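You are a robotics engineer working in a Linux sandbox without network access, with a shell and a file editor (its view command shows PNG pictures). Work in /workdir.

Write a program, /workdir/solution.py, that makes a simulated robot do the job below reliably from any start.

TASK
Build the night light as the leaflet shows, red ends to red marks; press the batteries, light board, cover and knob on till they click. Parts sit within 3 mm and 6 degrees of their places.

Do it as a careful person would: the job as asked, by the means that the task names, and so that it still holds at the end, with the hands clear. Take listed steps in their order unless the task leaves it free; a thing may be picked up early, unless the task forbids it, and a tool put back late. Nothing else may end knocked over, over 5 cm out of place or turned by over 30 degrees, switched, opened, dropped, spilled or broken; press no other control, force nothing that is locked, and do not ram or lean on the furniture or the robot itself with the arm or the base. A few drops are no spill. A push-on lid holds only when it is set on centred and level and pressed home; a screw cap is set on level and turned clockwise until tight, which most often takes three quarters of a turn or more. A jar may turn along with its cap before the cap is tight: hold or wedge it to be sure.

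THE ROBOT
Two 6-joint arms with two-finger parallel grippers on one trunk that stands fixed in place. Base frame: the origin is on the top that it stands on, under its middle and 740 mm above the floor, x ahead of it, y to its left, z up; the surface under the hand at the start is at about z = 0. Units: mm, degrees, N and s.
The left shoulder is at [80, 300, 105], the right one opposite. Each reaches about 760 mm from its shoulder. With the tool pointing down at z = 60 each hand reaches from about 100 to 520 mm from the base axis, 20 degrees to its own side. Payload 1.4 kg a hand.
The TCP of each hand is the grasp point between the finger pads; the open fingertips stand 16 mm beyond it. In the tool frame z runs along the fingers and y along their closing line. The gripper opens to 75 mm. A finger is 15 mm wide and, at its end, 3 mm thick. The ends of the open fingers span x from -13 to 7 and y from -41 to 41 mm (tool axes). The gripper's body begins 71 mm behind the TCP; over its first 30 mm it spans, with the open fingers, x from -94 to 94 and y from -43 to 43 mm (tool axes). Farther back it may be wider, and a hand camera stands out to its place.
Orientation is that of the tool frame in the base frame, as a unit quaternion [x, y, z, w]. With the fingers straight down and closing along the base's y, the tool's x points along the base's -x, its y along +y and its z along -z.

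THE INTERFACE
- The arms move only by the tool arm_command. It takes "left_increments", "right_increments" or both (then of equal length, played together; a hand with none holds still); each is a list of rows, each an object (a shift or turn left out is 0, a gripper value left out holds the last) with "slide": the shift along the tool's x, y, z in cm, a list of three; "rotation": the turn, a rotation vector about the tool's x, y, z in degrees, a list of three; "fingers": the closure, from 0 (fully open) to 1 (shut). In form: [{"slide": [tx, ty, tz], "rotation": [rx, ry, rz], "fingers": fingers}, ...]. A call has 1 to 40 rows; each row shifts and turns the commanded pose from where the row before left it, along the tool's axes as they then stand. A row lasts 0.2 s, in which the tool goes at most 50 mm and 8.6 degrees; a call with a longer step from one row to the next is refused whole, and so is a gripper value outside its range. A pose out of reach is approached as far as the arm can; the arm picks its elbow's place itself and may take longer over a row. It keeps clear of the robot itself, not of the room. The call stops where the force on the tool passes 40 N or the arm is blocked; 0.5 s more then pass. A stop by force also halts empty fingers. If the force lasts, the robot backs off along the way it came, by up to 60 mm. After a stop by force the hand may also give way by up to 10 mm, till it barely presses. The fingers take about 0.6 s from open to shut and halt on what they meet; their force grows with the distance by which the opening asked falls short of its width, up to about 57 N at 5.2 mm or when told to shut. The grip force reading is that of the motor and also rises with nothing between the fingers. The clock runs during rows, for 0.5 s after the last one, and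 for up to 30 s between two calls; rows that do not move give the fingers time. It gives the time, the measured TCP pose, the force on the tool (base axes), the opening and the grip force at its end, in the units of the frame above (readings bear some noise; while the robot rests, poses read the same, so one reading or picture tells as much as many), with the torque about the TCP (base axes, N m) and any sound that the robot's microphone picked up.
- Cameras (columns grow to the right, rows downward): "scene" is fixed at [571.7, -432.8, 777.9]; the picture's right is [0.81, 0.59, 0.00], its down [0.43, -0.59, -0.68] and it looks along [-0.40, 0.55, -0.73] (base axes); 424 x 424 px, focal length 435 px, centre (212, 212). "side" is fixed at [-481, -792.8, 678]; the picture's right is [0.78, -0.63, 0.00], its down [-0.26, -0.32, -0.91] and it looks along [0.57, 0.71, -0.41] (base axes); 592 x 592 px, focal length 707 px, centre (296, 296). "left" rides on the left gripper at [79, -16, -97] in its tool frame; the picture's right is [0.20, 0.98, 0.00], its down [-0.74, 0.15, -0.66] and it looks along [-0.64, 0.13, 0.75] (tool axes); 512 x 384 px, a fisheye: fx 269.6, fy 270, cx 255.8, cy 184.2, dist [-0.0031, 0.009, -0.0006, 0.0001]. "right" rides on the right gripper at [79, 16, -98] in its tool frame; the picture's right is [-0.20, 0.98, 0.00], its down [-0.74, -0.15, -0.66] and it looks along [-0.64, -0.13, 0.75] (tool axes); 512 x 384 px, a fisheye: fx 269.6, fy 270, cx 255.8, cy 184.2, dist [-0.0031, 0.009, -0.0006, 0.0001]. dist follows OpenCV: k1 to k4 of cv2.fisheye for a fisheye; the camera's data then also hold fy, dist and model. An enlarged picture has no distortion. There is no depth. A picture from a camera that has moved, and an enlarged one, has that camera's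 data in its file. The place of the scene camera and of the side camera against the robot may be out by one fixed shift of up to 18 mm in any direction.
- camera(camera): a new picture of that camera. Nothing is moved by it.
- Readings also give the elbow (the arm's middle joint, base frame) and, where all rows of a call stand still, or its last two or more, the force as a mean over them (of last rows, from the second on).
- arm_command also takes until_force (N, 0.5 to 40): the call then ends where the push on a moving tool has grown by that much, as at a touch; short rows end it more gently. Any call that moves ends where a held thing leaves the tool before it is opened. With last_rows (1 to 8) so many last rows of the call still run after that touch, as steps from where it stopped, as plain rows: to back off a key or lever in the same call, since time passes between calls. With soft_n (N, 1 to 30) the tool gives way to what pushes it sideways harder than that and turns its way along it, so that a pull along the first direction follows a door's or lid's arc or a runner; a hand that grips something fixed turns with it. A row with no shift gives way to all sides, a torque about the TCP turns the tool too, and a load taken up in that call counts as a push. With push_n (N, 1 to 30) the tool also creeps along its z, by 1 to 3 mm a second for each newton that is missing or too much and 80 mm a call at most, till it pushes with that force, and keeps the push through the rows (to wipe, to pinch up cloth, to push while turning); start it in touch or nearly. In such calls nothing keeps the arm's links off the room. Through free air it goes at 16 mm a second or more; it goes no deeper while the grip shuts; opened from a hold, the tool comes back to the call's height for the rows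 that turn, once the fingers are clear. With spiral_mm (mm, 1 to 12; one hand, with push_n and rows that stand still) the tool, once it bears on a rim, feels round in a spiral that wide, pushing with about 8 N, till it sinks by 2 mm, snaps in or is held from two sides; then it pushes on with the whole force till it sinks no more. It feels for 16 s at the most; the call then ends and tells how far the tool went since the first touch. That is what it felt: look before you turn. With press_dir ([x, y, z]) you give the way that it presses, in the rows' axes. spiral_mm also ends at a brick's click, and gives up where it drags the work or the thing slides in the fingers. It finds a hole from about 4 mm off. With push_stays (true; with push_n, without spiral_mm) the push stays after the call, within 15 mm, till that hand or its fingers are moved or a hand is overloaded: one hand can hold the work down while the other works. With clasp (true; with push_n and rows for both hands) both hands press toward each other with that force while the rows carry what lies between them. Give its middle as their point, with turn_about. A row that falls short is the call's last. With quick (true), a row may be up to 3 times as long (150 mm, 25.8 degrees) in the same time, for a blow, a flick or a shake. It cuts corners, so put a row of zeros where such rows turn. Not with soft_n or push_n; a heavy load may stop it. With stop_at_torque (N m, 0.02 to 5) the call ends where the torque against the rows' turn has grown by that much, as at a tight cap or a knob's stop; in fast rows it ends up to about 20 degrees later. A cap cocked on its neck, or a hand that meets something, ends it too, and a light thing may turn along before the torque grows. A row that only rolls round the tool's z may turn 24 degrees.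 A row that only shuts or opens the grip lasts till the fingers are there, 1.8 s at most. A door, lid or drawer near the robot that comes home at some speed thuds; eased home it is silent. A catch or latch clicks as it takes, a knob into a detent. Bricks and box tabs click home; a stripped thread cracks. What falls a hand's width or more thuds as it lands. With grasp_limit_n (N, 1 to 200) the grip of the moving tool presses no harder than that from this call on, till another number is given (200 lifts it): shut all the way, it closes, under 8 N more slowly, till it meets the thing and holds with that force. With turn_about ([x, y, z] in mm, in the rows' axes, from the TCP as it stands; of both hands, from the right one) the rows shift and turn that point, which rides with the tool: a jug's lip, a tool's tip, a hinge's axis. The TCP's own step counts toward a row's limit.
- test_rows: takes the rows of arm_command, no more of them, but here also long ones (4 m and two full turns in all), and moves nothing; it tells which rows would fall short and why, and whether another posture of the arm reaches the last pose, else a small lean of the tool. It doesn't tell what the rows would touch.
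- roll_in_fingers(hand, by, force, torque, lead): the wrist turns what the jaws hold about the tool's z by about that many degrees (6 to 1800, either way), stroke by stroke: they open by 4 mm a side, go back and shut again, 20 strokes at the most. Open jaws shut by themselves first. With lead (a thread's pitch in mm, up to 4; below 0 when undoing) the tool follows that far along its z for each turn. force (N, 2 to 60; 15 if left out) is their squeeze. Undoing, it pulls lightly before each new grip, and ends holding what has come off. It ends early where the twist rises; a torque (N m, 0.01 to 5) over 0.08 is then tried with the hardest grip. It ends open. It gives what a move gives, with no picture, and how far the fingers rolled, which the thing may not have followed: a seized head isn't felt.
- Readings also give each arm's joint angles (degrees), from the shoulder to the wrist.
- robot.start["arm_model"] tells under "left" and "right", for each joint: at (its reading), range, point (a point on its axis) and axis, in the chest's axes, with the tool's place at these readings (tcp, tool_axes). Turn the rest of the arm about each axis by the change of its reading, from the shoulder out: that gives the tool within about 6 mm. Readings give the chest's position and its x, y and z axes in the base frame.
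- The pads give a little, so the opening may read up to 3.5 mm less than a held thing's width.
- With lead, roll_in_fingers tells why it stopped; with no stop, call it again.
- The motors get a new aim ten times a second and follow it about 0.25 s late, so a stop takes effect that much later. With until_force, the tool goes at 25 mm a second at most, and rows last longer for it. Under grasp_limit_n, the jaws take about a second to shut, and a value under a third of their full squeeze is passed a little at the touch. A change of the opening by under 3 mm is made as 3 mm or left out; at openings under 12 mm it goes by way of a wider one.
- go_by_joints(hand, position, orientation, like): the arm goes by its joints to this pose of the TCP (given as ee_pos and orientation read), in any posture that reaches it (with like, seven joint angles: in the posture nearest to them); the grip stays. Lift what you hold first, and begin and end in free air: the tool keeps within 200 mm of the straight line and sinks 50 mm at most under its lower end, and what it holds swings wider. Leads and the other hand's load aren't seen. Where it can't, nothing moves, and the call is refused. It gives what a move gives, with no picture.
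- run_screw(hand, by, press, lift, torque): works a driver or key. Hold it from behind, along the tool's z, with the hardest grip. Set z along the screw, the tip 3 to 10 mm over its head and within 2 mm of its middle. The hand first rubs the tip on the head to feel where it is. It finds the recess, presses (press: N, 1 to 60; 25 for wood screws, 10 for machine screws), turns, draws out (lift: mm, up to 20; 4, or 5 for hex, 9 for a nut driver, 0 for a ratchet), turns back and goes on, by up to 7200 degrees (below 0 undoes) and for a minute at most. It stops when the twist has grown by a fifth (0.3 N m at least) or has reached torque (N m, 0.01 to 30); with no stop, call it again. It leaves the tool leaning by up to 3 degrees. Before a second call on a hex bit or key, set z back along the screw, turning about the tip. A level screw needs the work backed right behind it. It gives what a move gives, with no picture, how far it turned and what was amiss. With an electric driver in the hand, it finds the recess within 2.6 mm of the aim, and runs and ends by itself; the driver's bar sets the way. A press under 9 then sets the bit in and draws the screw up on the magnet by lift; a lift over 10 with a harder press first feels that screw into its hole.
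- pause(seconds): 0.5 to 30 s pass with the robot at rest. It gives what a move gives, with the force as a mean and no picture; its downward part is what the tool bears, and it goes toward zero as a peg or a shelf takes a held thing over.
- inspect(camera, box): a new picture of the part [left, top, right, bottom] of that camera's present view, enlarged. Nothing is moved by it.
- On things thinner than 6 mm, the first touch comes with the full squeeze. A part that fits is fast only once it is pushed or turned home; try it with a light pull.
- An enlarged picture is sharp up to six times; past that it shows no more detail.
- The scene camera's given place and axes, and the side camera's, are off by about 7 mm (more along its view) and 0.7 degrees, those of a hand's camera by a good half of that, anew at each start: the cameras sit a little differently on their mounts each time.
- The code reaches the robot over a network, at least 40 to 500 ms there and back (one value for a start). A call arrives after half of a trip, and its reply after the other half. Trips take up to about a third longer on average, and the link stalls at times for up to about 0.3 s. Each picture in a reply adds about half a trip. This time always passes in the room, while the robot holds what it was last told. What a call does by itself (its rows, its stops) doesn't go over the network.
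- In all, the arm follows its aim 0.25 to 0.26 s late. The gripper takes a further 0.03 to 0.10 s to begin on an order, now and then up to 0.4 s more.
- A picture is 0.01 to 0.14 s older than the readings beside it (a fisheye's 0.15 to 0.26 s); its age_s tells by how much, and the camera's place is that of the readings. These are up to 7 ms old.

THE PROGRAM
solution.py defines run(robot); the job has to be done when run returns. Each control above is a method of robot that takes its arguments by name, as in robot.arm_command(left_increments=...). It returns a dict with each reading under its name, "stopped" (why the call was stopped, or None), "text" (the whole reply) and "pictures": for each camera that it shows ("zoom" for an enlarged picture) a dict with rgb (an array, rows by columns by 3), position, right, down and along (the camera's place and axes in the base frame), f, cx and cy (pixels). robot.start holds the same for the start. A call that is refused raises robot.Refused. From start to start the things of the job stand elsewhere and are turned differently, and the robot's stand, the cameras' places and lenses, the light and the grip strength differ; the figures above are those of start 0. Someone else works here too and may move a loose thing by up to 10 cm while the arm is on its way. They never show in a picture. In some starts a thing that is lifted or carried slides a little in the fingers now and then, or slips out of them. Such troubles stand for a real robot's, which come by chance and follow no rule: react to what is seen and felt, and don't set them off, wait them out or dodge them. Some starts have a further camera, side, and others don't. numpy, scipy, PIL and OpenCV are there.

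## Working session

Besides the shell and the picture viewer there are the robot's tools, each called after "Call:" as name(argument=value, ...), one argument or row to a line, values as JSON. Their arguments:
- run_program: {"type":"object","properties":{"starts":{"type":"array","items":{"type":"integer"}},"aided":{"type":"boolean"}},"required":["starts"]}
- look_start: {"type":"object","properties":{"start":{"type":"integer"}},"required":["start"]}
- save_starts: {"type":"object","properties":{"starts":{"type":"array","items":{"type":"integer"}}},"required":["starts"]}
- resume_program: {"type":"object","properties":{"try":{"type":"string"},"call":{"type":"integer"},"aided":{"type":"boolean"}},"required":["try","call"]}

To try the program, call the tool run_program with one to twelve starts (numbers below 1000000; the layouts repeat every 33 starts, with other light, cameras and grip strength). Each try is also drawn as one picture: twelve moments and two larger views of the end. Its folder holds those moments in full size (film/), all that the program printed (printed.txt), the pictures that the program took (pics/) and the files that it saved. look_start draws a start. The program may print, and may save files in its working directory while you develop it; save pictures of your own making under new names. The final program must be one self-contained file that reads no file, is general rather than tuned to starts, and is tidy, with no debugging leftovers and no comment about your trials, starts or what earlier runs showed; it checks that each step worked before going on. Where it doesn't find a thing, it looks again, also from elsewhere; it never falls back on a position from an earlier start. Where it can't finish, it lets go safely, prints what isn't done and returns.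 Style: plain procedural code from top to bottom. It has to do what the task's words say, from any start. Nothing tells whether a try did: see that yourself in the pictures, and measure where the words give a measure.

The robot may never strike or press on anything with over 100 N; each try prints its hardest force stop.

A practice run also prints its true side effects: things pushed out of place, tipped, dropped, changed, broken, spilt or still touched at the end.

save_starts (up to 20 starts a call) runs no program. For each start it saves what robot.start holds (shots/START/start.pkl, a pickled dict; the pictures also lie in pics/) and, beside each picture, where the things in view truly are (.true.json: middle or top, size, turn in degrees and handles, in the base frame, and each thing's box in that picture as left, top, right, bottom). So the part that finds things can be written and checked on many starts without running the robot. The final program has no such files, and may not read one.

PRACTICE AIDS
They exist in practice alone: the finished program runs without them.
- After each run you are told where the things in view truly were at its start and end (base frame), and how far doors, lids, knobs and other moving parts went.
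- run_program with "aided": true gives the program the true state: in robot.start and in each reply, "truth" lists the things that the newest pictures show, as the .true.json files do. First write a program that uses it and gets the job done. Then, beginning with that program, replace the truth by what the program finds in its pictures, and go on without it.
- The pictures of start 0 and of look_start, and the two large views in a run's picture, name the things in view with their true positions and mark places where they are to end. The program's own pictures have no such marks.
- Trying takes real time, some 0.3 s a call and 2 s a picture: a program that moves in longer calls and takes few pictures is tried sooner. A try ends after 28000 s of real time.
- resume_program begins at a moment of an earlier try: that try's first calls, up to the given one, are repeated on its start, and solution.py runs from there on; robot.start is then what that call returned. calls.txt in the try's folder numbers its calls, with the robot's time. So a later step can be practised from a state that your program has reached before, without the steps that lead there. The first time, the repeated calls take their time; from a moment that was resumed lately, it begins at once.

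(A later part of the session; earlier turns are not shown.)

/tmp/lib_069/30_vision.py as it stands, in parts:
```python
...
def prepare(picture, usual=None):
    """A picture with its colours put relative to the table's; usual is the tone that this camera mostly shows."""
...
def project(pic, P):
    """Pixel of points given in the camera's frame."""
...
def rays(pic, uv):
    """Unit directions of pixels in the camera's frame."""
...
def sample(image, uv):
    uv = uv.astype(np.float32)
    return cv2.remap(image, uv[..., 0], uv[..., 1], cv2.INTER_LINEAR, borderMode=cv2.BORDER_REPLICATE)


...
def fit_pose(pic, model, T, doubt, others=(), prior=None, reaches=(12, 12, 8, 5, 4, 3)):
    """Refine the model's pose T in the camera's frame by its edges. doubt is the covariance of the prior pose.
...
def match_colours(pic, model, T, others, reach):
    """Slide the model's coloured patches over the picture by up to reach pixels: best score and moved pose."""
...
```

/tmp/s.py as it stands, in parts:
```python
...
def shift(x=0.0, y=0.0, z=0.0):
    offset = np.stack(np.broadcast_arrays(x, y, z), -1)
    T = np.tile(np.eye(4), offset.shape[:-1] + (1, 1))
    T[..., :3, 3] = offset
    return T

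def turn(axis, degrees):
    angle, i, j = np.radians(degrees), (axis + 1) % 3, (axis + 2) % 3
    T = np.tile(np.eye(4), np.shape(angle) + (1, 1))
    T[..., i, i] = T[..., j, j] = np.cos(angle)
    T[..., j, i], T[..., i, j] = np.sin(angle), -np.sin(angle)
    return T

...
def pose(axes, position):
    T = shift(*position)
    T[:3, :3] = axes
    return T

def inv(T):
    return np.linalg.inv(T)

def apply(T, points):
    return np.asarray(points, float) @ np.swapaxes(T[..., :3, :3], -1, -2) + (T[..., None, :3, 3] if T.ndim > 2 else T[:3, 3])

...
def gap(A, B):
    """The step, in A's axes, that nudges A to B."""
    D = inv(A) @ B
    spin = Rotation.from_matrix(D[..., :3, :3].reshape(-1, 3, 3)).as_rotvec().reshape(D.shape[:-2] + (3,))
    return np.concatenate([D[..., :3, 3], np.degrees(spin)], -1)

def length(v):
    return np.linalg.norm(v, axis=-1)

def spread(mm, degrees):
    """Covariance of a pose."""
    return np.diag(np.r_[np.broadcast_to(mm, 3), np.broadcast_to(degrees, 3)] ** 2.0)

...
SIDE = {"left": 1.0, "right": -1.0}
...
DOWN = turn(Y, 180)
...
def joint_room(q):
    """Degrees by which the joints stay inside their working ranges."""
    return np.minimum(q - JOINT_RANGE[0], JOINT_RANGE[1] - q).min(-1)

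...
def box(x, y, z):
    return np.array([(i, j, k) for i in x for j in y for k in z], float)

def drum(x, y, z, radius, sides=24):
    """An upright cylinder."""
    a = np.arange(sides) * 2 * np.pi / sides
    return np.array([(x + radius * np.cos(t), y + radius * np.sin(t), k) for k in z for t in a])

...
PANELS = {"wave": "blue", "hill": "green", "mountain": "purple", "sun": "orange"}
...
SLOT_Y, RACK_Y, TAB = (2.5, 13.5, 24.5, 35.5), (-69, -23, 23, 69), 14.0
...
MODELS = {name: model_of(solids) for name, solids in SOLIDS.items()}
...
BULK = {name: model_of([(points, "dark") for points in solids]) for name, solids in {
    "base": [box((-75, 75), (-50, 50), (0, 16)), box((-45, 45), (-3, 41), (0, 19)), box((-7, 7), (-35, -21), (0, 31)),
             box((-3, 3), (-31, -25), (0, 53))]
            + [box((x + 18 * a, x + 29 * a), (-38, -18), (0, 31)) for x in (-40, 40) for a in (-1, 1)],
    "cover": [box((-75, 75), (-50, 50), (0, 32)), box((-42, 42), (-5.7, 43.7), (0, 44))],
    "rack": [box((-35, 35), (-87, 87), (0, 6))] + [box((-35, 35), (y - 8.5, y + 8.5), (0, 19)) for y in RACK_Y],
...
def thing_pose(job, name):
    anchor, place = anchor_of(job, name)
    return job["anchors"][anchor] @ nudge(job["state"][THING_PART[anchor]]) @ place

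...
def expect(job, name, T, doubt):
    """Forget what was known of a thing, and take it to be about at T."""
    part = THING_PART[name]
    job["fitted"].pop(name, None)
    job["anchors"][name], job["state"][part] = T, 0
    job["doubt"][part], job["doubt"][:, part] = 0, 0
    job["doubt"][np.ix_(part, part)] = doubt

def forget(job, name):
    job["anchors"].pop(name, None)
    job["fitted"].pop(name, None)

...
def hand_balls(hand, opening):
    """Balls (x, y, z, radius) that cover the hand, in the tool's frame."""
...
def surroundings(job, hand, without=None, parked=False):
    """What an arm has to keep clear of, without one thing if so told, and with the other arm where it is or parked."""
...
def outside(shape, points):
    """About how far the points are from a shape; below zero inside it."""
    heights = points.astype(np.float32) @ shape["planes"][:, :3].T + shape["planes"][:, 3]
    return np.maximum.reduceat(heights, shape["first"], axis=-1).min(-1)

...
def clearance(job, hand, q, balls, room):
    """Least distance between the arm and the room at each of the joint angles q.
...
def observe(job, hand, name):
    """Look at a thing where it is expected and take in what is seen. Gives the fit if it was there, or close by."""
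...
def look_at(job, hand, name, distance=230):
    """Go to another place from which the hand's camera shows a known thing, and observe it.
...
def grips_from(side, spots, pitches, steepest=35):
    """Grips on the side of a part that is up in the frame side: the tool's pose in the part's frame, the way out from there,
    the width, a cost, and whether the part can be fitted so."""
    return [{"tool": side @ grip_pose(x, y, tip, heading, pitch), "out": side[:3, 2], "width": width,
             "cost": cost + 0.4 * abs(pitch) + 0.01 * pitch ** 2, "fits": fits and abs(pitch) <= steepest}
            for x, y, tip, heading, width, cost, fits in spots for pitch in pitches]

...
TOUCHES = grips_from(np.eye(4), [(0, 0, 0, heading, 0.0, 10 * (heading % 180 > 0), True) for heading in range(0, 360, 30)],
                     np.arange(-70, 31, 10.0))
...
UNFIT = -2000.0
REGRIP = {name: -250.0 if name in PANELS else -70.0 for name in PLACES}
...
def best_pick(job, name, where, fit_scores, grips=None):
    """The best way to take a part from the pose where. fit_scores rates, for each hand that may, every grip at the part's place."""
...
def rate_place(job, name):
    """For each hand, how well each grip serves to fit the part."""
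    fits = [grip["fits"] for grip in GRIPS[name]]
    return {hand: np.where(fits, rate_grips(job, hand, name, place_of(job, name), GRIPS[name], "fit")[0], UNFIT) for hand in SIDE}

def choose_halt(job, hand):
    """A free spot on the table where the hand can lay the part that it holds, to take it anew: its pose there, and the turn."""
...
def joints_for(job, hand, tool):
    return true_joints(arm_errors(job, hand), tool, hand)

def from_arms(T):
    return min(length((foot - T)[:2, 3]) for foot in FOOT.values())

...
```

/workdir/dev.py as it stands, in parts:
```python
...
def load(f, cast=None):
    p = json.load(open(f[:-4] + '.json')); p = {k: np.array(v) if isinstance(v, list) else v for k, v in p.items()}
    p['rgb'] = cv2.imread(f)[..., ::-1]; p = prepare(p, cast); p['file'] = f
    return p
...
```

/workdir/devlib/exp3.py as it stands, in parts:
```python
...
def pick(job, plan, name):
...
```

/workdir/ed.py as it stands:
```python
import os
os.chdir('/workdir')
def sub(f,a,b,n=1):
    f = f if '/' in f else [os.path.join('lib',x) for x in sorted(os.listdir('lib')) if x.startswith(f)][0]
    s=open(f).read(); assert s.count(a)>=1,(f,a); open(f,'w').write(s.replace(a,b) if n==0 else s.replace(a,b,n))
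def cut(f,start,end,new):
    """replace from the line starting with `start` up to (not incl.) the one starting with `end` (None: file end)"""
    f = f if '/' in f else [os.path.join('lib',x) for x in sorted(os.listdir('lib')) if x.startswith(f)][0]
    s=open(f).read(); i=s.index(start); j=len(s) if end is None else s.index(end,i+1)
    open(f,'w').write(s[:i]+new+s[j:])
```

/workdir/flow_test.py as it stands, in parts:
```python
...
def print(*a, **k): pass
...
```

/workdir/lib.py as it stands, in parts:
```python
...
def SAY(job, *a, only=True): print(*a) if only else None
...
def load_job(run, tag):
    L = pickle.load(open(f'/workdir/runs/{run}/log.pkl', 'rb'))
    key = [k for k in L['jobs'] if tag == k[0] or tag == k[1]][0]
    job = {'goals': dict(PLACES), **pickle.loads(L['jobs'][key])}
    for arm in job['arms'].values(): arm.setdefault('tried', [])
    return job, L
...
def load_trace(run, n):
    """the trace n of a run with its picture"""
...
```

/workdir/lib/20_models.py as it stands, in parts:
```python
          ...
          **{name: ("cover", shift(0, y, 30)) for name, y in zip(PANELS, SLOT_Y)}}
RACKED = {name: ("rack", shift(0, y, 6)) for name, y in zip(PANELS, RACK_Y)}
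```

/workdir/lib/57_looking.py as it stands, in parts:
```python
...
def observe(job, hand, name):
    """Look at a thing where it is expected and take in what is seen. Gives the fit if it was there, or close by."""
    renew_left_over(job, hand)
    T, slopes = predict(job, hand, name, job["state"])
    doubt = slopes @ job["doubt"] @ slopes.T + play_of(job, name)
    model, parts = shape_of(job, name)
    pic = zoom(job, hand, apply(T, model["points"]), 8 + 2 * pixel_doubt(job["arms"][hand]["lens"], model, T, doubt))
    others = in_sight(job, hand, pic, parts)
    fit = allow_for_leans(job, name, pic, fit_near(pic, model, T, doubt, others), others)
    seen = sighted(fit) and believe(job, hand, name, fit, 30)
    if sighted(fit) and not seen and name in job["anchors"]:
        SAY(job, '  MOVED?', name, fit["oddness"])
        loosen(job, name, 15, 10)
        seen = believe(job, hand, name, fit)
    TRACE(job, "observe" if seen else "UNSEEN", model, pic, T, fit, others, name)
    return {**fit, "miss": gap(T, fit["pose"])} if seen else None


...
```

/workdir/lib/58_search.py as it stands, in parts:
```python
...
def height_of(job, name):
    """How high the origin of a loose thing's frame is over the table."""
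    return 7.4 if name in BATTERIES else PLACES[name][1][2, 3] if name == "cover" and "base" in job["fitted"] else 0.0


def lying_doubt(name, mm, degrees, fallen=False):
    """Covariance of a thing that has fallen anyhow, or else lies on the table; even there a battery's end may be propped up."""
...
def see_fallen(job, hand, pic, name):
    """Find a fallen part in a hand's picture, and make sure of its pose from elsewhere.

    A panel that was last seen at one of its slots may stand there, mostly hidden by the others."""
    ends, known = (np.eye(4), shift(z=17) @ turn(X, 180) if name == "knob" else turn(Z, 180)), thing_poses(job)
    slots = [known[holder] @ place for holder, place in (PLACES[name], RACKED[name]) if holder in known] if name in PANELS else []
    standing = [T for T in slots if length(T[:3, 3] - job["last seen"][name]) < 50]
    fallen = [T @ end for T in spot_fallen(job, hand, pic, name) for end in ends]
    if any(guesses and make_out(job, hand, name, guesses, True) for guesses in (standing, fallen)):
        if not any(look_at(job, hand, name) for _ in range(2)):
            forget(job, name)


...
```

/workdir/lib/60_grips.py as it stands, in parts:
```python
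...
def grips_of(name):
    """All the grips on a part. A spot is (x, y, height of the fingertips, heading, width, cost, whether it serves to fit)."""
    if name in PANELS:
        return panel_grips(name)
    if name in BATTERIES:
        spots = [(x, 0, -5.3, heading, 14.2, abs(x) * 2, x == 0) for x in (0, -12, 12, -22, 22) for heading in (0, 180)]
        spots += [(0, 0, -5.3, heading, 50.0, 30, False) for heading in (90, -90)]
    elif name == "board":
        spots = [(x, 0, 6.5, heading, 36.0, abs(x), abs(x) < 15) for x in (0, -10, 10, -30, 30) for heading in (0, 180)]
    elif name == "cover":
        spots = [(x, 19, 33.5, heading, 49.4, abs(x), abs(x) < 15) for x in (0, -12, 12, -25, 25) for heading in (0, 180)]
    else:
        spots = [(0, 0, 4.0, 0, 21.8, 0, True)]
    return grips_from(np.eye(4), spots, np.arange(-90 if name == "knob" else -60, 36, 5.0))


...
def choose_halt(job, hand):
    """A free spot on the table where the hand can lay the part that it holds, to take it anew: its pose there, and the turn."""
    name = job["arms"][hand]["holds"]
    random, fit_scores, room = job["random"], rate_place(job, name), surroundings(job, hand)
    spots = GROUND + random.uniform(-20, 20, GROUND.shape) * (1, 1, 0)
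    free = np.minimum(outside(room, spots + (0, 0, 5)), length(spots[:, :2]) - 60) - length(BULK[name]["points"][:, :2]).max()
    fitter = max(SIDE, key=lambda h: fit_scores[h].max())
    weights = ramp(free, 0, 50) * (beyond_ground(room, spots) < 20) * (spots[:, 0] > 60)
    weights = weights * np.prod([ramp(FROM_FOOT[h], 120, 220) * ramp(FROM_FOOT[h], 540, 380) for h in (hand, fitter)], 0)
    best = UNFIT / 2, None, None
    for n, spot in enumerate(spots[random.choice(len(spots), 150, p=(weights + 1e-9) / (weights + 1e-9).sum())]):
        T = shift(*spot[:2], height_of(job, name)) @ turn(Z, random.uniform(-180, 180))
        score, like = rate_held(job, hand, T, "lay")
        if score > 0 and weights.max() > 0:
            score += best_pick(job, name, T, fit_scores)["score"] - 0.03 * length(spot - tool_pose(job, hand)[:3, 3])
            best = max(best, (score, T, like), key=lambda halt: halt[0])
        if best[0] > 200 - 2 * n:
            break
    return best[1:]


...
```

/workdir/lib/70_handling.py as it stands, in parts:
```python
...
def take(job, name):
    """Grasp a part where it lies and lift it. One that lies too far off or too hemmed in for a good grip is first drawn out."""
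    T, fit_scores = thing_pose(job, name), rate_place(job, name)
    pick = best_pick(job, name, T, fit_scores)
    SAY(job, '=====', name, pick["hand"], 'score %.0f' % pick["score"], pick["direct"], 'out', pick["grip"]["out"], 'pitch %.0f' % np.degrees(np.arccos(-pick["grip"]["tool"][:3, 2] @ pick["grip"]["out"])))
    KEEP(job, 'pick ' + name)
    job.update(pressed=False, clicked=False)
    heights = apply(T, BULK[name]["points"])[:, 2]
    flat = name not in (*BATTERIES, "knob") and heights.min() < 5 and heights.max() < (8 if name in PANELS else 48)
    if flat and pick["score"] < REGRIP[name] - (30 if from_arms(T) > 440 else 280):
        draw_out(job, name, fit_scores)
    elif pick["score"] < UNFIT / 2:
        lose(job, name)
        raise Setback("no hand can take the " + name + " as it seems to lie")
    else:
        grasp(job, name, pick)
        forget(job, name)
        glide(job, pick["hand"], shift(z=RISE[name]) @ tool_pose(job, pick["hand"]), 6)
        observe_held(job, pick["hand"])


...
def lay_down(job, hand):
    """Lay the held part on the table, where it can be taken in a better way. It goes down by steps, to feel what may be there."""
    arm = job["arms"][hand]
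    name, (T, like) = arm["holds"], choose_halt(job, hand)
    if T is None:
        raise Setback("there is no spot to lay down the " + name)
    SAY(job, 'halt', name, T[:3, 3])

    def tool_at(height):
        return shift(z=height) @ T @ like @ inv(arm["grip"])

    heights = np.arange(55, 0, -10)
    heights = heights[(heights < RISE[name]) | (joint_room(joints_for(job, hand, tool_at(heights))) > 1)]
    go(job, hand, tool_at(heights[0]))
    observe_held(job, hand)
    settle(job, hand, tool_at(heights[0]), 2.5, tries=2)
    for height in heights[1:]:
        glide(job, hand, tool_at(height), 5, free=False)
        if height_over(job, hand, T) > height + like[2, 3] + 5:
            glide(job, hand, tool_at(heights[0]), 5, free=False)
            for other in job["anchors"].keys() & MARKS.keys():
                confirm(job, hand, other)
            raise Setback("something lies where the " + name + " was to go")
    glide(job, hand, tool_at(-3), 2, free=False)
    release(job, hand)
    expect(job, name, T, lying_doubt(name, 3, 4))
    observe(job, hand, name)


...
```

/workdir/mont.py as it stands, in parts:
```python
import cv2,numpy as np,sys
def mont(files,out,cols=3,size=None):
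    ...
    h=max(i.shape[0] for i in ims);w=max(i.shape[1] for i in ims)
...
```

View /workdir/v/a.png

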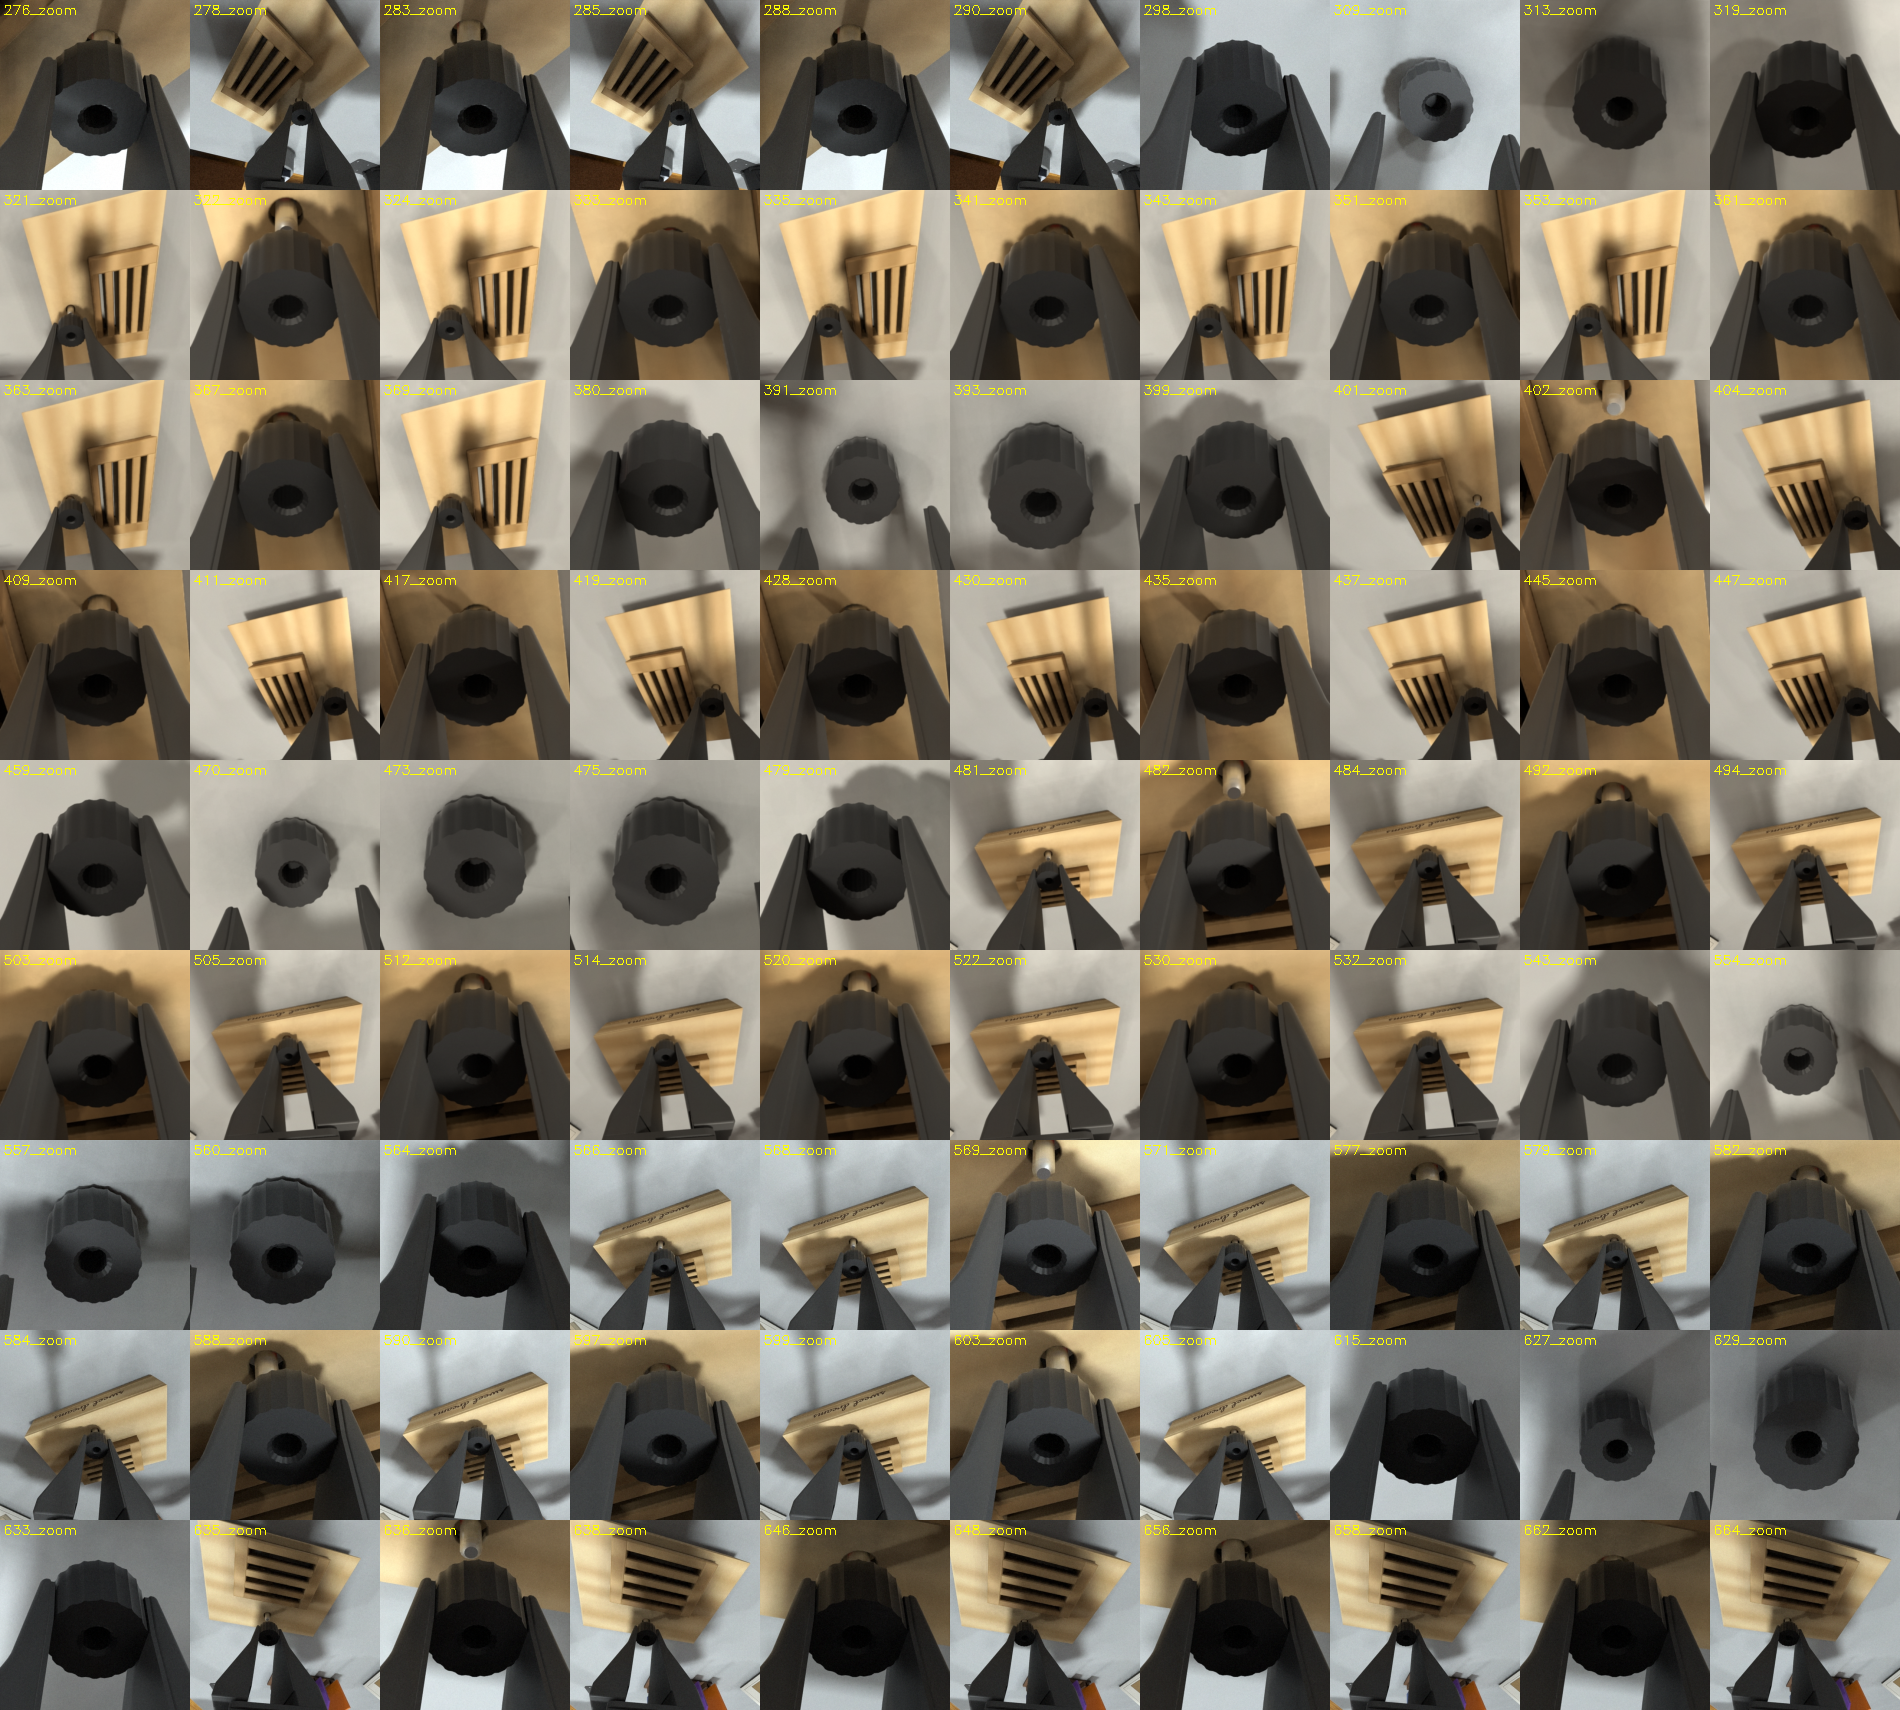

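View /workdir/v/b.png

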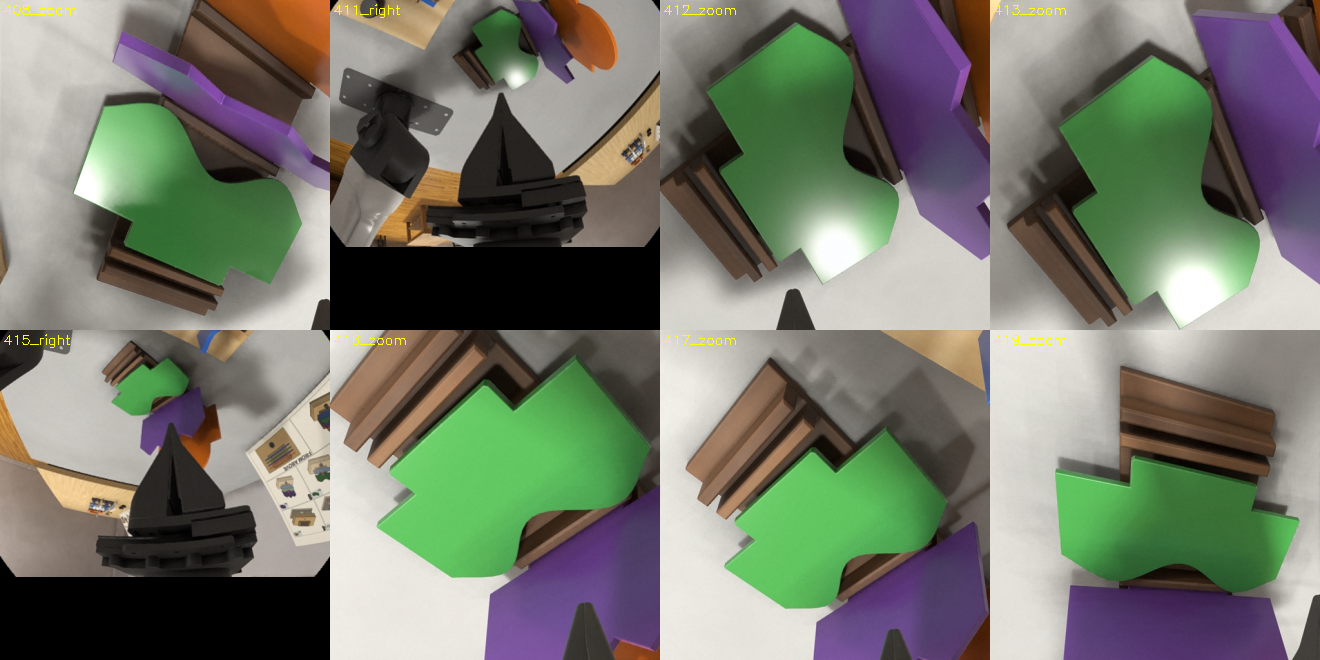

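```bash
cd /workdir && rm -rf /tmp/lib_072 && cp -r lib /tmp/lib_072 && sed -n '3,7p;66,69p' lib/30_vision.py && grep -n "def drum" -A6 lib/*.py && grep -n "def search" -A42 lib/58_search.py && cat > t.py <<'E'
from ed import *
sub('20','''RACKED = {''','''KNOB_OVER = shift(z=17) @ turn(X, 180)
RACKED = {''')
sub('57','''    return {**fit, "miss": gap(T, fit["pose"])} if seen else None
''','''    return {**fit, "miss": gap(T, fit["pose"]), "picture": pic} if seen else None


def tell_ends(job, fit):
    """The knob's two ends have about the same outline: tell by the hole which one the camera faces, and set its pose right."""
    pic, T = fit["picture"], fit["pose"]
    facing = -T[:3, 2] @ T[:3, 3] / length(T[:3, 3])
    rings = np.array([drum(0, 0, (17 * (facing > 0),), radius) for radius in (2.2, 6.5)])
    middle, face = sample(pic["feature"][..., 2], project(pic, apply(T, rings.reshape(-1, 3))).reshape(2, -1, 2))
    SAY(job, '  ends %.2f %.2f' % (facing, np.median(face - middle)))
    if abs(facing) > 0.45 and (np.median(face - middle) > 0.15) == (facing > 0):
        expect(job, "knob", thing_pose(job, "knob") @ KNOB_OVER, lying_doubt("knob", 3, 4, True))
''')
sub('58','''shift(z=17) @ turn(X, 180) if name == "knob"''','''KNOB_OVER if name == "knob"''')
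sub('60','''        spots = [(0, 0, 4.0, 0, 21.8, 0, True)]
    return grips_from(np.eye(4), spots, np.arange(-90 if name == "knob" else -60, 36, 5.0))
''','''        upright = grips_from(np.eye(4), [(0, 0, 4.0, 0, 21.8, 0, True)], np.arange(-90, 36, 5.0))
        return upright + grips_from(KNOB_OVER, [(0, 0, 4.0, 0, 21.8, 0, False)], (-35, 30, 35))
    return grips_from(np.eye(4), spots, np.arange(-60, 36, 5.0))
''')
sub('60','''to take it anew: its pose there, and the turn."""
    name = job["arms"][hand]["holds"]
''','''to take it anew: its pose there, and the turn.

    A knob that was taken upside down is laid on its side."""
    name, grip = job["arms"][hand]["holds"], job["arms"][hand]["grip"]
    lying = shift(z=10.9) @ turn(Y, 90) if name == "knob" and grip[Z, Z] > 0.5 else shift(z=height_of(job, name))
''')
sub('60','''        T = shift(*spot[:2], height_of(job, name)) @ turn(Z, random.uniform(-180, 180))
''','''        T = shift(*spot[:2]) @ turn(Z, random.uniform(-180, 180)) @ lying
''')
E
python3 t.py; cat > t.py <<'E'
from lib import *
def contrast(pic,T):
    facing = -T[:3, 2] @ T[:3, 3] / length(T[:3, 3])
    rings = np.array([drum(0, 0, (17 * (facing > 0),), radius) for radius in (2.2, 6.5)])
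    middle, face = sample(pic["feature"][..., 2], project(pic, apply(T, rings.reshape(-1, 3))).reshape(2, -1, 2))
    return facing, np.median(face-middle)
# upright knobs from dev runs
v=[]
for d in sorted(glob.glob('runs/071_*'))+sorted(glob.glob('runs/068_*')):
    run=d.split('/')[1]; L=pickle.load(open(d+'/log.pkl','rb'))
    for t in L['traces']:
        if t['name']=='knob' and t['tag']=='observe':
            _,pic,o,h=load_trace(run,t['n']); v.append(contrast(pic,t['fit']['pose']))
v=np.array(v); print('upright',len(v),np.percentile(v[:,0],[0,50,100]),np.sort(v[:,1])[[0,1,len(v)//2,-3,-2,-1]])
R='runs/072_start214/pics/'
for n in (309,313,391,393,470,473,475,554,557,560,627,629):
    p=json.load(open(R+'%d_zoom.json'%n)); p['rgb']=cv2.imread(R+'%d_zoom.png'%n)[...,::-1]; pic=prepare(p)
    g=cv2.GaussianBlur(p['rgb'].mean(2),(0,0),3); m=(g<(g[200:312,200:312].mean()+np.median(g))/2); m[:60]=0;m[440:]=0;m[:,:90]=0;m[:,430:]=0
    vv,uu=np.nonzero(m); d=rays(pic,np.array([uu.mean(),vv.mean()])); best=None
    for dist in (100,120,140,165,190):
        T=pose(inv(pic['camera'])[:3,:3],d*dist)@shift(z=-8.5)
        T=match_colours(pic,MODELS['knob'],T,[],60)[1]
        f=fit_pose(pic,MODELS['knob'],T,spread(10,(2,2,.1)),[],reaches=(40,30,20,14,8,5,4,3))
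        if best is None or f['share']>best['share']: best=f
    print(n,'%.2f'%best['share'],np.array(contrast(pic,best['pose'])))
E
timeout 200 python3 t.py
```

```text
def log_colour(rgb):
    v = np.log(np.asarray(rgb, np.float32) + 6.0)
    return np.stack([v[..., 0] - v[..., 1], v[..., 2] - v[..., 1], v.mean(-1)], -1)


def sample(image, uv):
    uv = uv.astype(np.float32)
    return cv2.remap(image, uv[..., 0], uv[..., 1], cv2.INTER_LINEAR, borderMode=cv2.BORDER_REPLICATE)

lib/20_models.py:19:def drum(x, y, z, radius, sides=24):
lib/20_models.py-20-    """An upright cylinder."""
lib/20_models.py-21-    a = np.arange(sides) * 2 * np.pi / sides
lib/20_models.py-22-    return np.array([(x + radius * np.cos(t), y + radius * np.sin(t), k) for k in z for t in a])
lib/20_models.py-23-
lib/20_models.py-24-
lib/20_models.py-25-def patch(x, y, z):
255:def search(job, names, last_seen=None, looks=30):
256-    """Look over the table from place after place till the things are found. Tells whether they were."""
257-    weights = {name: likely_ground(job) * (1 if last_seen is None else 0.003 + around(last_seen, 80)) for name in names}
258-    lures = dict.fromkeys(names, 1)
259-    for _ in range(looks):
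260-        missing = [name for name in names if name not in job["anchors"]]
261-        if not missing:
262-            break
263-        wanted = sum(lures[name] * weights[name] / np.sum(lures[name] * weights[name]) for name in missing)
264-        hand = max(SIDE, key=lambda h: wanted @ ramp(FROM_FOOT[h], 750, 300) * job["random"].uniform(0.6, 1))
265-        park(job, OTHER[hand])
266-        aimed = choose_view(job, hand, GROUND, wanted, 400 if last_seen is None else 300)
267-        if aimed is None:
268-            continue
269-        renew_left_over(job, hand)
270-        pic = overview(job, hand)
271-        for name in missing:
272-            weights[name] *= 1 - 0.4 * aimed
273-            if name == "leaflet":
274-                see_leaflet(job, hand, pic)
275-            elif name in MARKS:
276-                shown, hints = see_standing(job, hand, pic, name)
277-                weights[name] *= 1 - 0.8 * shown
278-                lures[name] = np.maximum(lures[name], 1 + 7 * hints)
279-            if name in PLACES and name in job["last seen"] and name not in job["anchors"]:
280-                see_fallen(job, hand, pic, name)
281-    return all(name in job["anchors"] for name in names)
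282-
283-
284-def look_at(job, hand, name, distance=230):
285-    """Go to another place from which the hand's camera shows a known thing, and observe it.
286-
287-    A panel is judged against what it stands in, so that is observed first."""
288-    points, eye = MODELS[name]["points"], camera_pose(job, hand)[:3, 3]
289-    corners = apply(thing_pose(job, name), box(*zip(points.min(0), points.max(0))))
290-
291-    def favour(eyes):
292-        return ramp(length(eyes - eye), 40, 140) * (0.02 + unhidden(job, name, eyes) ** 2)
293-
294-    if choose_view(job, hand, corners, np.ones(8), distance, favour) is None:
295-        return False
296-    if name == "leaflet":
297-        renew_left_over(job, hand)
upright 59 [0.59 0.9  1.  ] [-0.1  -0.06  0.01  0.14  0.19  0.19]
309 0.48 [0.98 1.02]
313 0.87 [0.87 0.69]
391 0.97 [0.92 1.12]
393 0.77 [0.83 0.2 ]
470 0.84 [0.89 1.23]
473 0.84 [0.85 0.73]
475 0.80 [0.85 0.78]
554 0.92 [0.9  1.15]
557 0.81 [0.8  0.17]
560 0.76 [0.82 0.22]
627 0.83 [0.85 1.04]
629 0.76 [0.87 1.2 ]
```

```bash
cd /workdir && ls -d runs/*_start{45,78,111,144,177} 2>/dev/null; cat > t2.py <<'E'
from lib import *
job,L=load_job('053_start144','pick hill')
job['random']=np.random.default_rng(0)
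rack=thing_pose(job,'rack'); print(rack[:3,3], RACK_Y)
for dy in (-2,3,6):
  T=rack@shift(0,RACK_Y[1]+dy,21)@turn(Z,-2)@turn(X,-90)@shift(z=-36.5)
  expect(job,'hill',T,spread(1,1))
  for a in job['arms'].values(): a['tried']=[]
  fs=rate_place(job,'hill'); p=best_pick(job,'hill',T,fs)
  c=apply(T,BULK['hill']['points']); print(c.mean(0),c[:,2].min(),c[:,2].max(),'pick',p['hand'],p['score'])
  p=best_pick(job,'hill',shift(*c.mean(0)[:2],c[:,2].max()),dict.fromkeys(SIDE,np.zeros(len(TOUCHES))),TOUCHES); print('touch',p['hand'],p['score'],gap(DOWN,p['turn']@p['grip']['tool'])[3:])
  hand=p['hand']; tool=shift(*c.mean(0)[:2],c[:,2].max())@p['turn']@p['grip']['tool']; room=surroundings(job,hand,'hill')
  if dy==3:
   for heading in range(0,360,30):
    for far in (45,85):
      move=shift(*turn(Z,heading)[:3,X]*far); pts=apply(move,c)
      q=joints_for(job,hand,shift(*np.outer(move[:3,3],(0.3,0.6,1)))@tool)
      parts=np.array([outside(room,pts).min(),joint_room(q).min(),clearance(job,hand,q,hand_balls(hand,6),room).min()+2])
      print(heading,far,parts, best_pick(job,'hill',move@T,fs)['score'] if parts.min()>-3 else '')
E
timeout 200 python3 t2.py
```

```text
runs/016_start45
runs/038_start78
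runs/049_start111
runs/053_start144
runs/055_start177
runs/056_start177
runs/057_start177
runs/058_start177
runs/059_start177
runs/060_start177
runs/061_start177
runs/062_start177
runs/063_start177
runs/064_start177
runs/065_start177
runs/066_start177
runs/067_start177
runs/068_start177
[ 243.55 -412.65   -0.02] (-69, -23, 23, 69)
[ 220.16 -403.81   20.98] 18.79881070459964 23.16043495446385 pick right -1937.5
touch right 58.0 [-13.08   3.5  149.5 ]
[ 224.85 -405.57   20.98] 18.79818959237298 23.15981384223719 pick right -1937.5
touch right 52.07818603515625 [-13.08   3.5  149.5 ]
0 45 [  7.88  11.42 -14.82] 
0 85 [ -0.01   4.34 -19.1 ] 
30 45 [  0.11   7.71 -13.8 ] 
30 85 [ -1.37  -3.39 -19.38] 
60 45 [-8.5   7.16  6.43] 
60 85 [-12.78  -7.51   0.56] 
90 45 [-12.71  11.41   6.43] 
90 85 [-12.72  -3.16  -9.12] 
120 45 [-8.7  20.57  6.42] 
120 85 [-12.74  17.83 -29.97] 
150 45 [ 7.7  24.25  6.4 ] -199.21448645463
150 85 [  7.16  19.76 -17.54] 
180 45 [ 7.88 26.06  6.34] -194.5
180 85 [-0.1  25.42  6.33] -202.10000000000002
210 45 [ 4.49 26.69  6.33] -202.53603172302246
210 85 [ 3.91 29.98  6.29] -194.5
240 45 [-0.13 26.1   6.31] -210.35000000000002
240 85 [-0.25 29.38  6.32] -194.5
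270 45 [ 2.89 24.56  1.13] -210.35000000000002
270 85 [-0.23 26.46  2.57] -202.75
300 45 [ -0.08  22.48 -10.13] 
300 85 [  3.23  22.73 -10.99] 
330 45 [  4.04  16.89 -12.56] 
330 85 [  4.47  13.68 -14.9 ] 
[ 227.65 -406.62   20.98] 18.79781692503699 23.1594411749012 pick right -286.4184452056885
touch right 51.0 [-26.1    6.99 148.02]
```

```bash
cd /workdir && cat > t3.py <<'E'
from ed import *
sub('57','''    rings = np.array([drum(0, 0, (17 * (facing > 0),), radius) for radius in (2.2, 6.5)])
    middle, face = sample(pic["feature"][..., 2], project(pic, apply(T, rings.reshape(-1, 3))).reshape(2, -1, 2))
    SAY(job, '  ends %.2f %.2f' % (facing, np.median(face - middle)))
    if abs(facing) > 0.45 and (np.median(face - middle) > 0.15) == (facing > 0):
''','''    spots = T @ shift(*box((-2, 0, 2), (-2, 0, 2), (17 * (facing > 0),)).T)
    middle, face = (sample(pic["feature"][..., 2], project(pic, apply(spots, drum(0, 0, (0,), radius)))) for radius in (2, 6))
    darker = np.median(face - middle, 1).max()
    SAY(job, '  ends %.2f %.2f' % (facing, darker))
    if abs(facing) > 0.45 and (darker > 0.42) == (facing > 0):
''')
sub('58','''        if not any(look_at(job, hand, name) for _ in range(2)):
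            forget(job, name)
''','''        fit = look_at(job, hand, name) or look_at(job, hand, name)
        if not fit:
            forget(job, name)
        elif name == "knob":
            tell_ends(job, fit)
''')
sub('70','''    expect(job, name, T, lying_doubt(name, 3, 4))
    observe(job, hand, name)
''','''    expect(job, name, T, lying_doubt(name, 3, 4, T[Z, Z] < 0.5))
    fit = observe(job, hand, name)
    if fit and name == "knob" and name in job["last seen"]:
        tell_ends(job, fit)
''')
sub('70','''    if flat and pick["score"] < REGRIP[name] - (30 if from_arms(T) > 440 else 280):
''','''    stranded = name in PANELS and np.ptp(heights) < 10 and pick["score"] < UNFIT / 2
    if stranded or flat and pick["score"] < REGRIP[name] - (30 if from_arms(T) > 440 else 280):
''')
E
python3 t3.py; python3 - <<'E'
s=open('/workdir/t.py').read()
a=s.index('    rings = '); b=s.index('# upright')
s=s[:a]+'''    spots = T @ shift(*box((-2, 0, 2), (-2, 0, 2), (17 * (facing > 0),)).T)
    middle, face = (sample(pic["feature"][..., 2], project(pic, apply(spots, drum(0, 0, (0,), radius)))) for radius in (2, 6))
    return facing, np.median(face - middle, 1).max()
'''+s[b:]
open('/workdir/t.py','w').write(s)
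E
timeout 200 python3 t.py &
cat > t2.py <<'E'
from lib import *
for run in ('071_start181','071_start203','071_start186','071_start200'):
    job,L=load_job(run,'pick knob'); job['random']=np.random.default_rng(0)
    for a in job['arms'].values(): a['tried']=[]
    T=thing_pose(job,'knob')@KNOB_OVER
    for step in range(3):
        expect(job,'knob',T,spread(1,1)); t=time.time()
        p=best_pick(job,'knob',T,rate_place(job,'knob')); hand=p['hand']
        tool=shift(z=p['lift'])@T@p['turn']@p['grip']['tool']
        print(run,step,'zz %.2f'%T[2,2],hand,'score %.0f'%p['score'],p['direct'],'tool down %.0f'%np.degrees(np.arccos(-tool[2,2])),'grip zz %.2f'%p['grip']['tool'][2,2])
        if p['direct'] or p['score']<UNFIT/2: break
        arm=job['arms'][hand]; arm.update(holds='knob',width=21.8,grip=inv(p['grip']['tool'])); forget(job,'knob')
        T,like=choose_halt(job,hand); arm['holds']=None
        if T is None: print('  no halt'); break
        R=T@like; print('  halt',T[:3,3],'released zz %.2f'%R[2,2],'lowest %.1f'%apply(R,MODELS['knob']['points'])[:,2].min(),'%.0f s'%(time.time()-t))
E
timeout 200 python3 t2.py; wait
```

```text
upright 59 [0.59 0.9  1.  ] [-0.01 -0.01  0.02  0.18  0.22  0.27]
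309 0.48 [0.98 1.36]
313 0.87 [0.87 1.18]
391 0.97 [0.92 1.31]
393 0.77 [0.83 1.35]
470 0.84 [0.89 1.39]
473 0.84 [0.85 1.69]
475 0.80 [0.85 1.54]
554 0.92 [0.9  1.37]
557 0.81 [0.8  1.45]
560 0.76 [0.82 1.5 ]
627 0.83 [0.85 1.68]
629 0.76 [0.87 1.71]
071_start181 0 zz -1.00 left score -23 False tool down 35 grip zz 0.82
  halt [261.92 246.25  10.9 ] released zz -0.51 lowest -6.1 12 s
071_start181 1 zz 0.00 left score -65 False tool down 25 grip zz -0.42
  halt [305.11 267.9    0.  ] released zz 0.94 lowest -0.3 2 s
071_start181 2 zz 1.00 left score 146 True tool down 0 grip zz -1.00
071_start203 0 zz -1.00 left score -23 False tool down 35 grip zz 0.82
  halt [309.94 165.55  10.9 ] released zz -0.53 lowest -6.3 10 s
071_start203 1 zz 0.00 left score -65 False tool down 25 grip zz -0.42
  halt [382.3  111.53   0.  ] released zz 0.94 lowest -0.3 1 s
071_start203 2 zz 1.00 left score 146 True tool down 0 grip zz -1.00
071_start186 0 zz -1.00 left score -23 False tool down 35 grip zz 0.82
  halt [238.36  51.22  10.9 ] released zz -0.51 lowest -6.1 12 s
071_start186 1 zz 0.00 left score -65 False tool down 25 grip zz -0.42
  halt [316.57  47.86   0.  ] released zz 0.94 lowest -0.3 2 s
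071_start186 2 zz 1.00 left score 146 True tool down 0 grip zz -1.00
071_start200 0 zz -1.00 left score -23 False tool down 35 grip zz 0.82
  halt [355.17 179.48  10.9 ] released zz -0.53 lowest -6.3 10 s
071_start200 1 zz 0.00 left score -65 False tool down 25 grip zz -0.42
  halt [315.21 368.37   0.  ] released zz 0.94 lowest -0.3 1 s
071_start200 2 zz 1.00 left score 146 True tool down 0 grip zz -1.00
```

```bash
cd /workdir && md5sum solution.py /tmp/final_072.py && diff -r /tmp/lib_072 lib
```

```text
b9115832bbcdd0ee30d951d673b41594  solution.py
b9115832bbcdd0ee30d951d673b41594  /tmp/final_072.py
diff -r /tmp/lib_072/20_models.py lib/20_models.py
172a173
> KNOB_OVER = shift(z=17) @ turn(X, 180)
diff -r /tmp/lib_072/57_looking.py lib/57_looking.py
89c89,101
<     return {**fit, "miss": gap(T, fit["pose"])} if seen else None
---
>     return {**fit, "miss": gap(T, fit["pose"]), "picture": pic} if seen else None
> 
> 
> def tell_ends(job, fit):
>     """The knob's two ends have about the same outline: tell by the hole which one the camera faces, and set its pose right."""
>     pic, T = fit["picture"], fit["pose"]
>     facing = -T[:3, 2] @ T[:3, 3] / length(T[:3, 3])
>     spots = T @ shift(*box((-2, 0, 2), (-2, 0, 2), (17 * (facing > 0),)).T)
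>     middle, face = (sample(pic["feature"][..., 2], project(pic, apply(spots, drum(0, 0, (0,), radius)))) for radius in (2, 6))
>     darker = np.median(face - middle, 1).max()
>     SAY(job, '  ends %.2f %.2f' % (facing, darker))
>     if abs(facing) > 0.45 and (darker > 0.42) == (facing > 0):
>         expect(job, "knob", thing_pose(job, "knob") @ KNOB_OVER, lying_doubt("knob", 3, 4, True))
diff -r /tmp/lib_072/58_search.py lib/58_search.py
181c181
<     ends, known = (np.eye(4), shift(z=17) @ turn(X, 180) if name == "knob" else turn(Z, 180)), thing_poses(job)
---
>     ends, known = (np.eye(4), KNOB_OVER if name == "knob" else turn(Z, 180)), thing_poses(job)
186c186,187
<         if not any(look_at(job, hand, name) for _ in range(2)):
---
>         fit = look_at(job, hand, name) or look_at(job, hand, name)
>         if not fit:
187a189,190
>         elif name == "knob":
>             tell_ends(job, fit)
diff -r /tmp/lib_072/60_grips.py lib/60_grips.py
50,51c50,52
<         spots = [(0, 0, 4.0, 0, 21.8, 0, True)]
<     return grips_from(np.eye(4), spots, np.arange(-90 if name == "knob" else -60, 36, 5.0))
---
>         upright = grips_from(np.eye(4), [(0, 0, 4.0, 0, 21.8, 0, True)], np.arange(-90, 36, 5.0))
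>         return upright + grips_from(KNOB_OVER, [(0, 0, 4.0, 0, 21.8, 0, False)], (-35, 30, 35))
>     return grips_from(np.eye(4), spots, np.arange(-60, 36, 5.0))
142,143c143,147
<     """A free spot on the table where the hand can lay the part that it holds, to take it anew: its pose there, and the turn."""
<     name = job["arms"][hand]["holds"]
---
>     """A free spot on the table where the hand can lay the part that it holds, to take it anew: its pose there, and the turn.
> 
>     A knob that was taken upside down is laid on its side."""
>     name, grip = job["arms"][hand]["holds"], job["arms"][hand]["grip"]
>     lying = shift(z=10.9) @ turn(Y, 90) if name == "knob" and grip[Z, Z] > 0.5 else shift(z=height_of(job, name))
152c156
<         T = shift(*spot[:2], height_of(job, name)) @ turn(Z, random.uniform(-180, 180))
---
>         T = shift(*spot[:2]) @ turn(Z, random.uniform(-180, 180)) @ lying
diff -r /tmp/lib_072/70_handling.py lib/70_handling.py
151c151,152
<     if flat and pick["score"] < REGRIP[name] - (30 if from_arms(T) > 440 else 280):
---
>     stranded = name in PANELS and np.ptp(heights) < 10 and pick["score"] < UNFIT / 2
>     if stranded or flat and pick["score"] < REGRIP[name] - (30 if from_arms(T) > 440 else 280):
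198,199c199,202
<     expect(job, name, T, lying_doubt(name, 3, 4))
<     observe(job, hand, name)
---
>     expect(job, name, T, lying_doubt(name, 3, 4, T[Z, Z] < 0.5))
>     fit = observe(job, hand, name)
>     if fit and name == "knob" and name in job["last seen"]:
>         tell_ends(job, fit)
```

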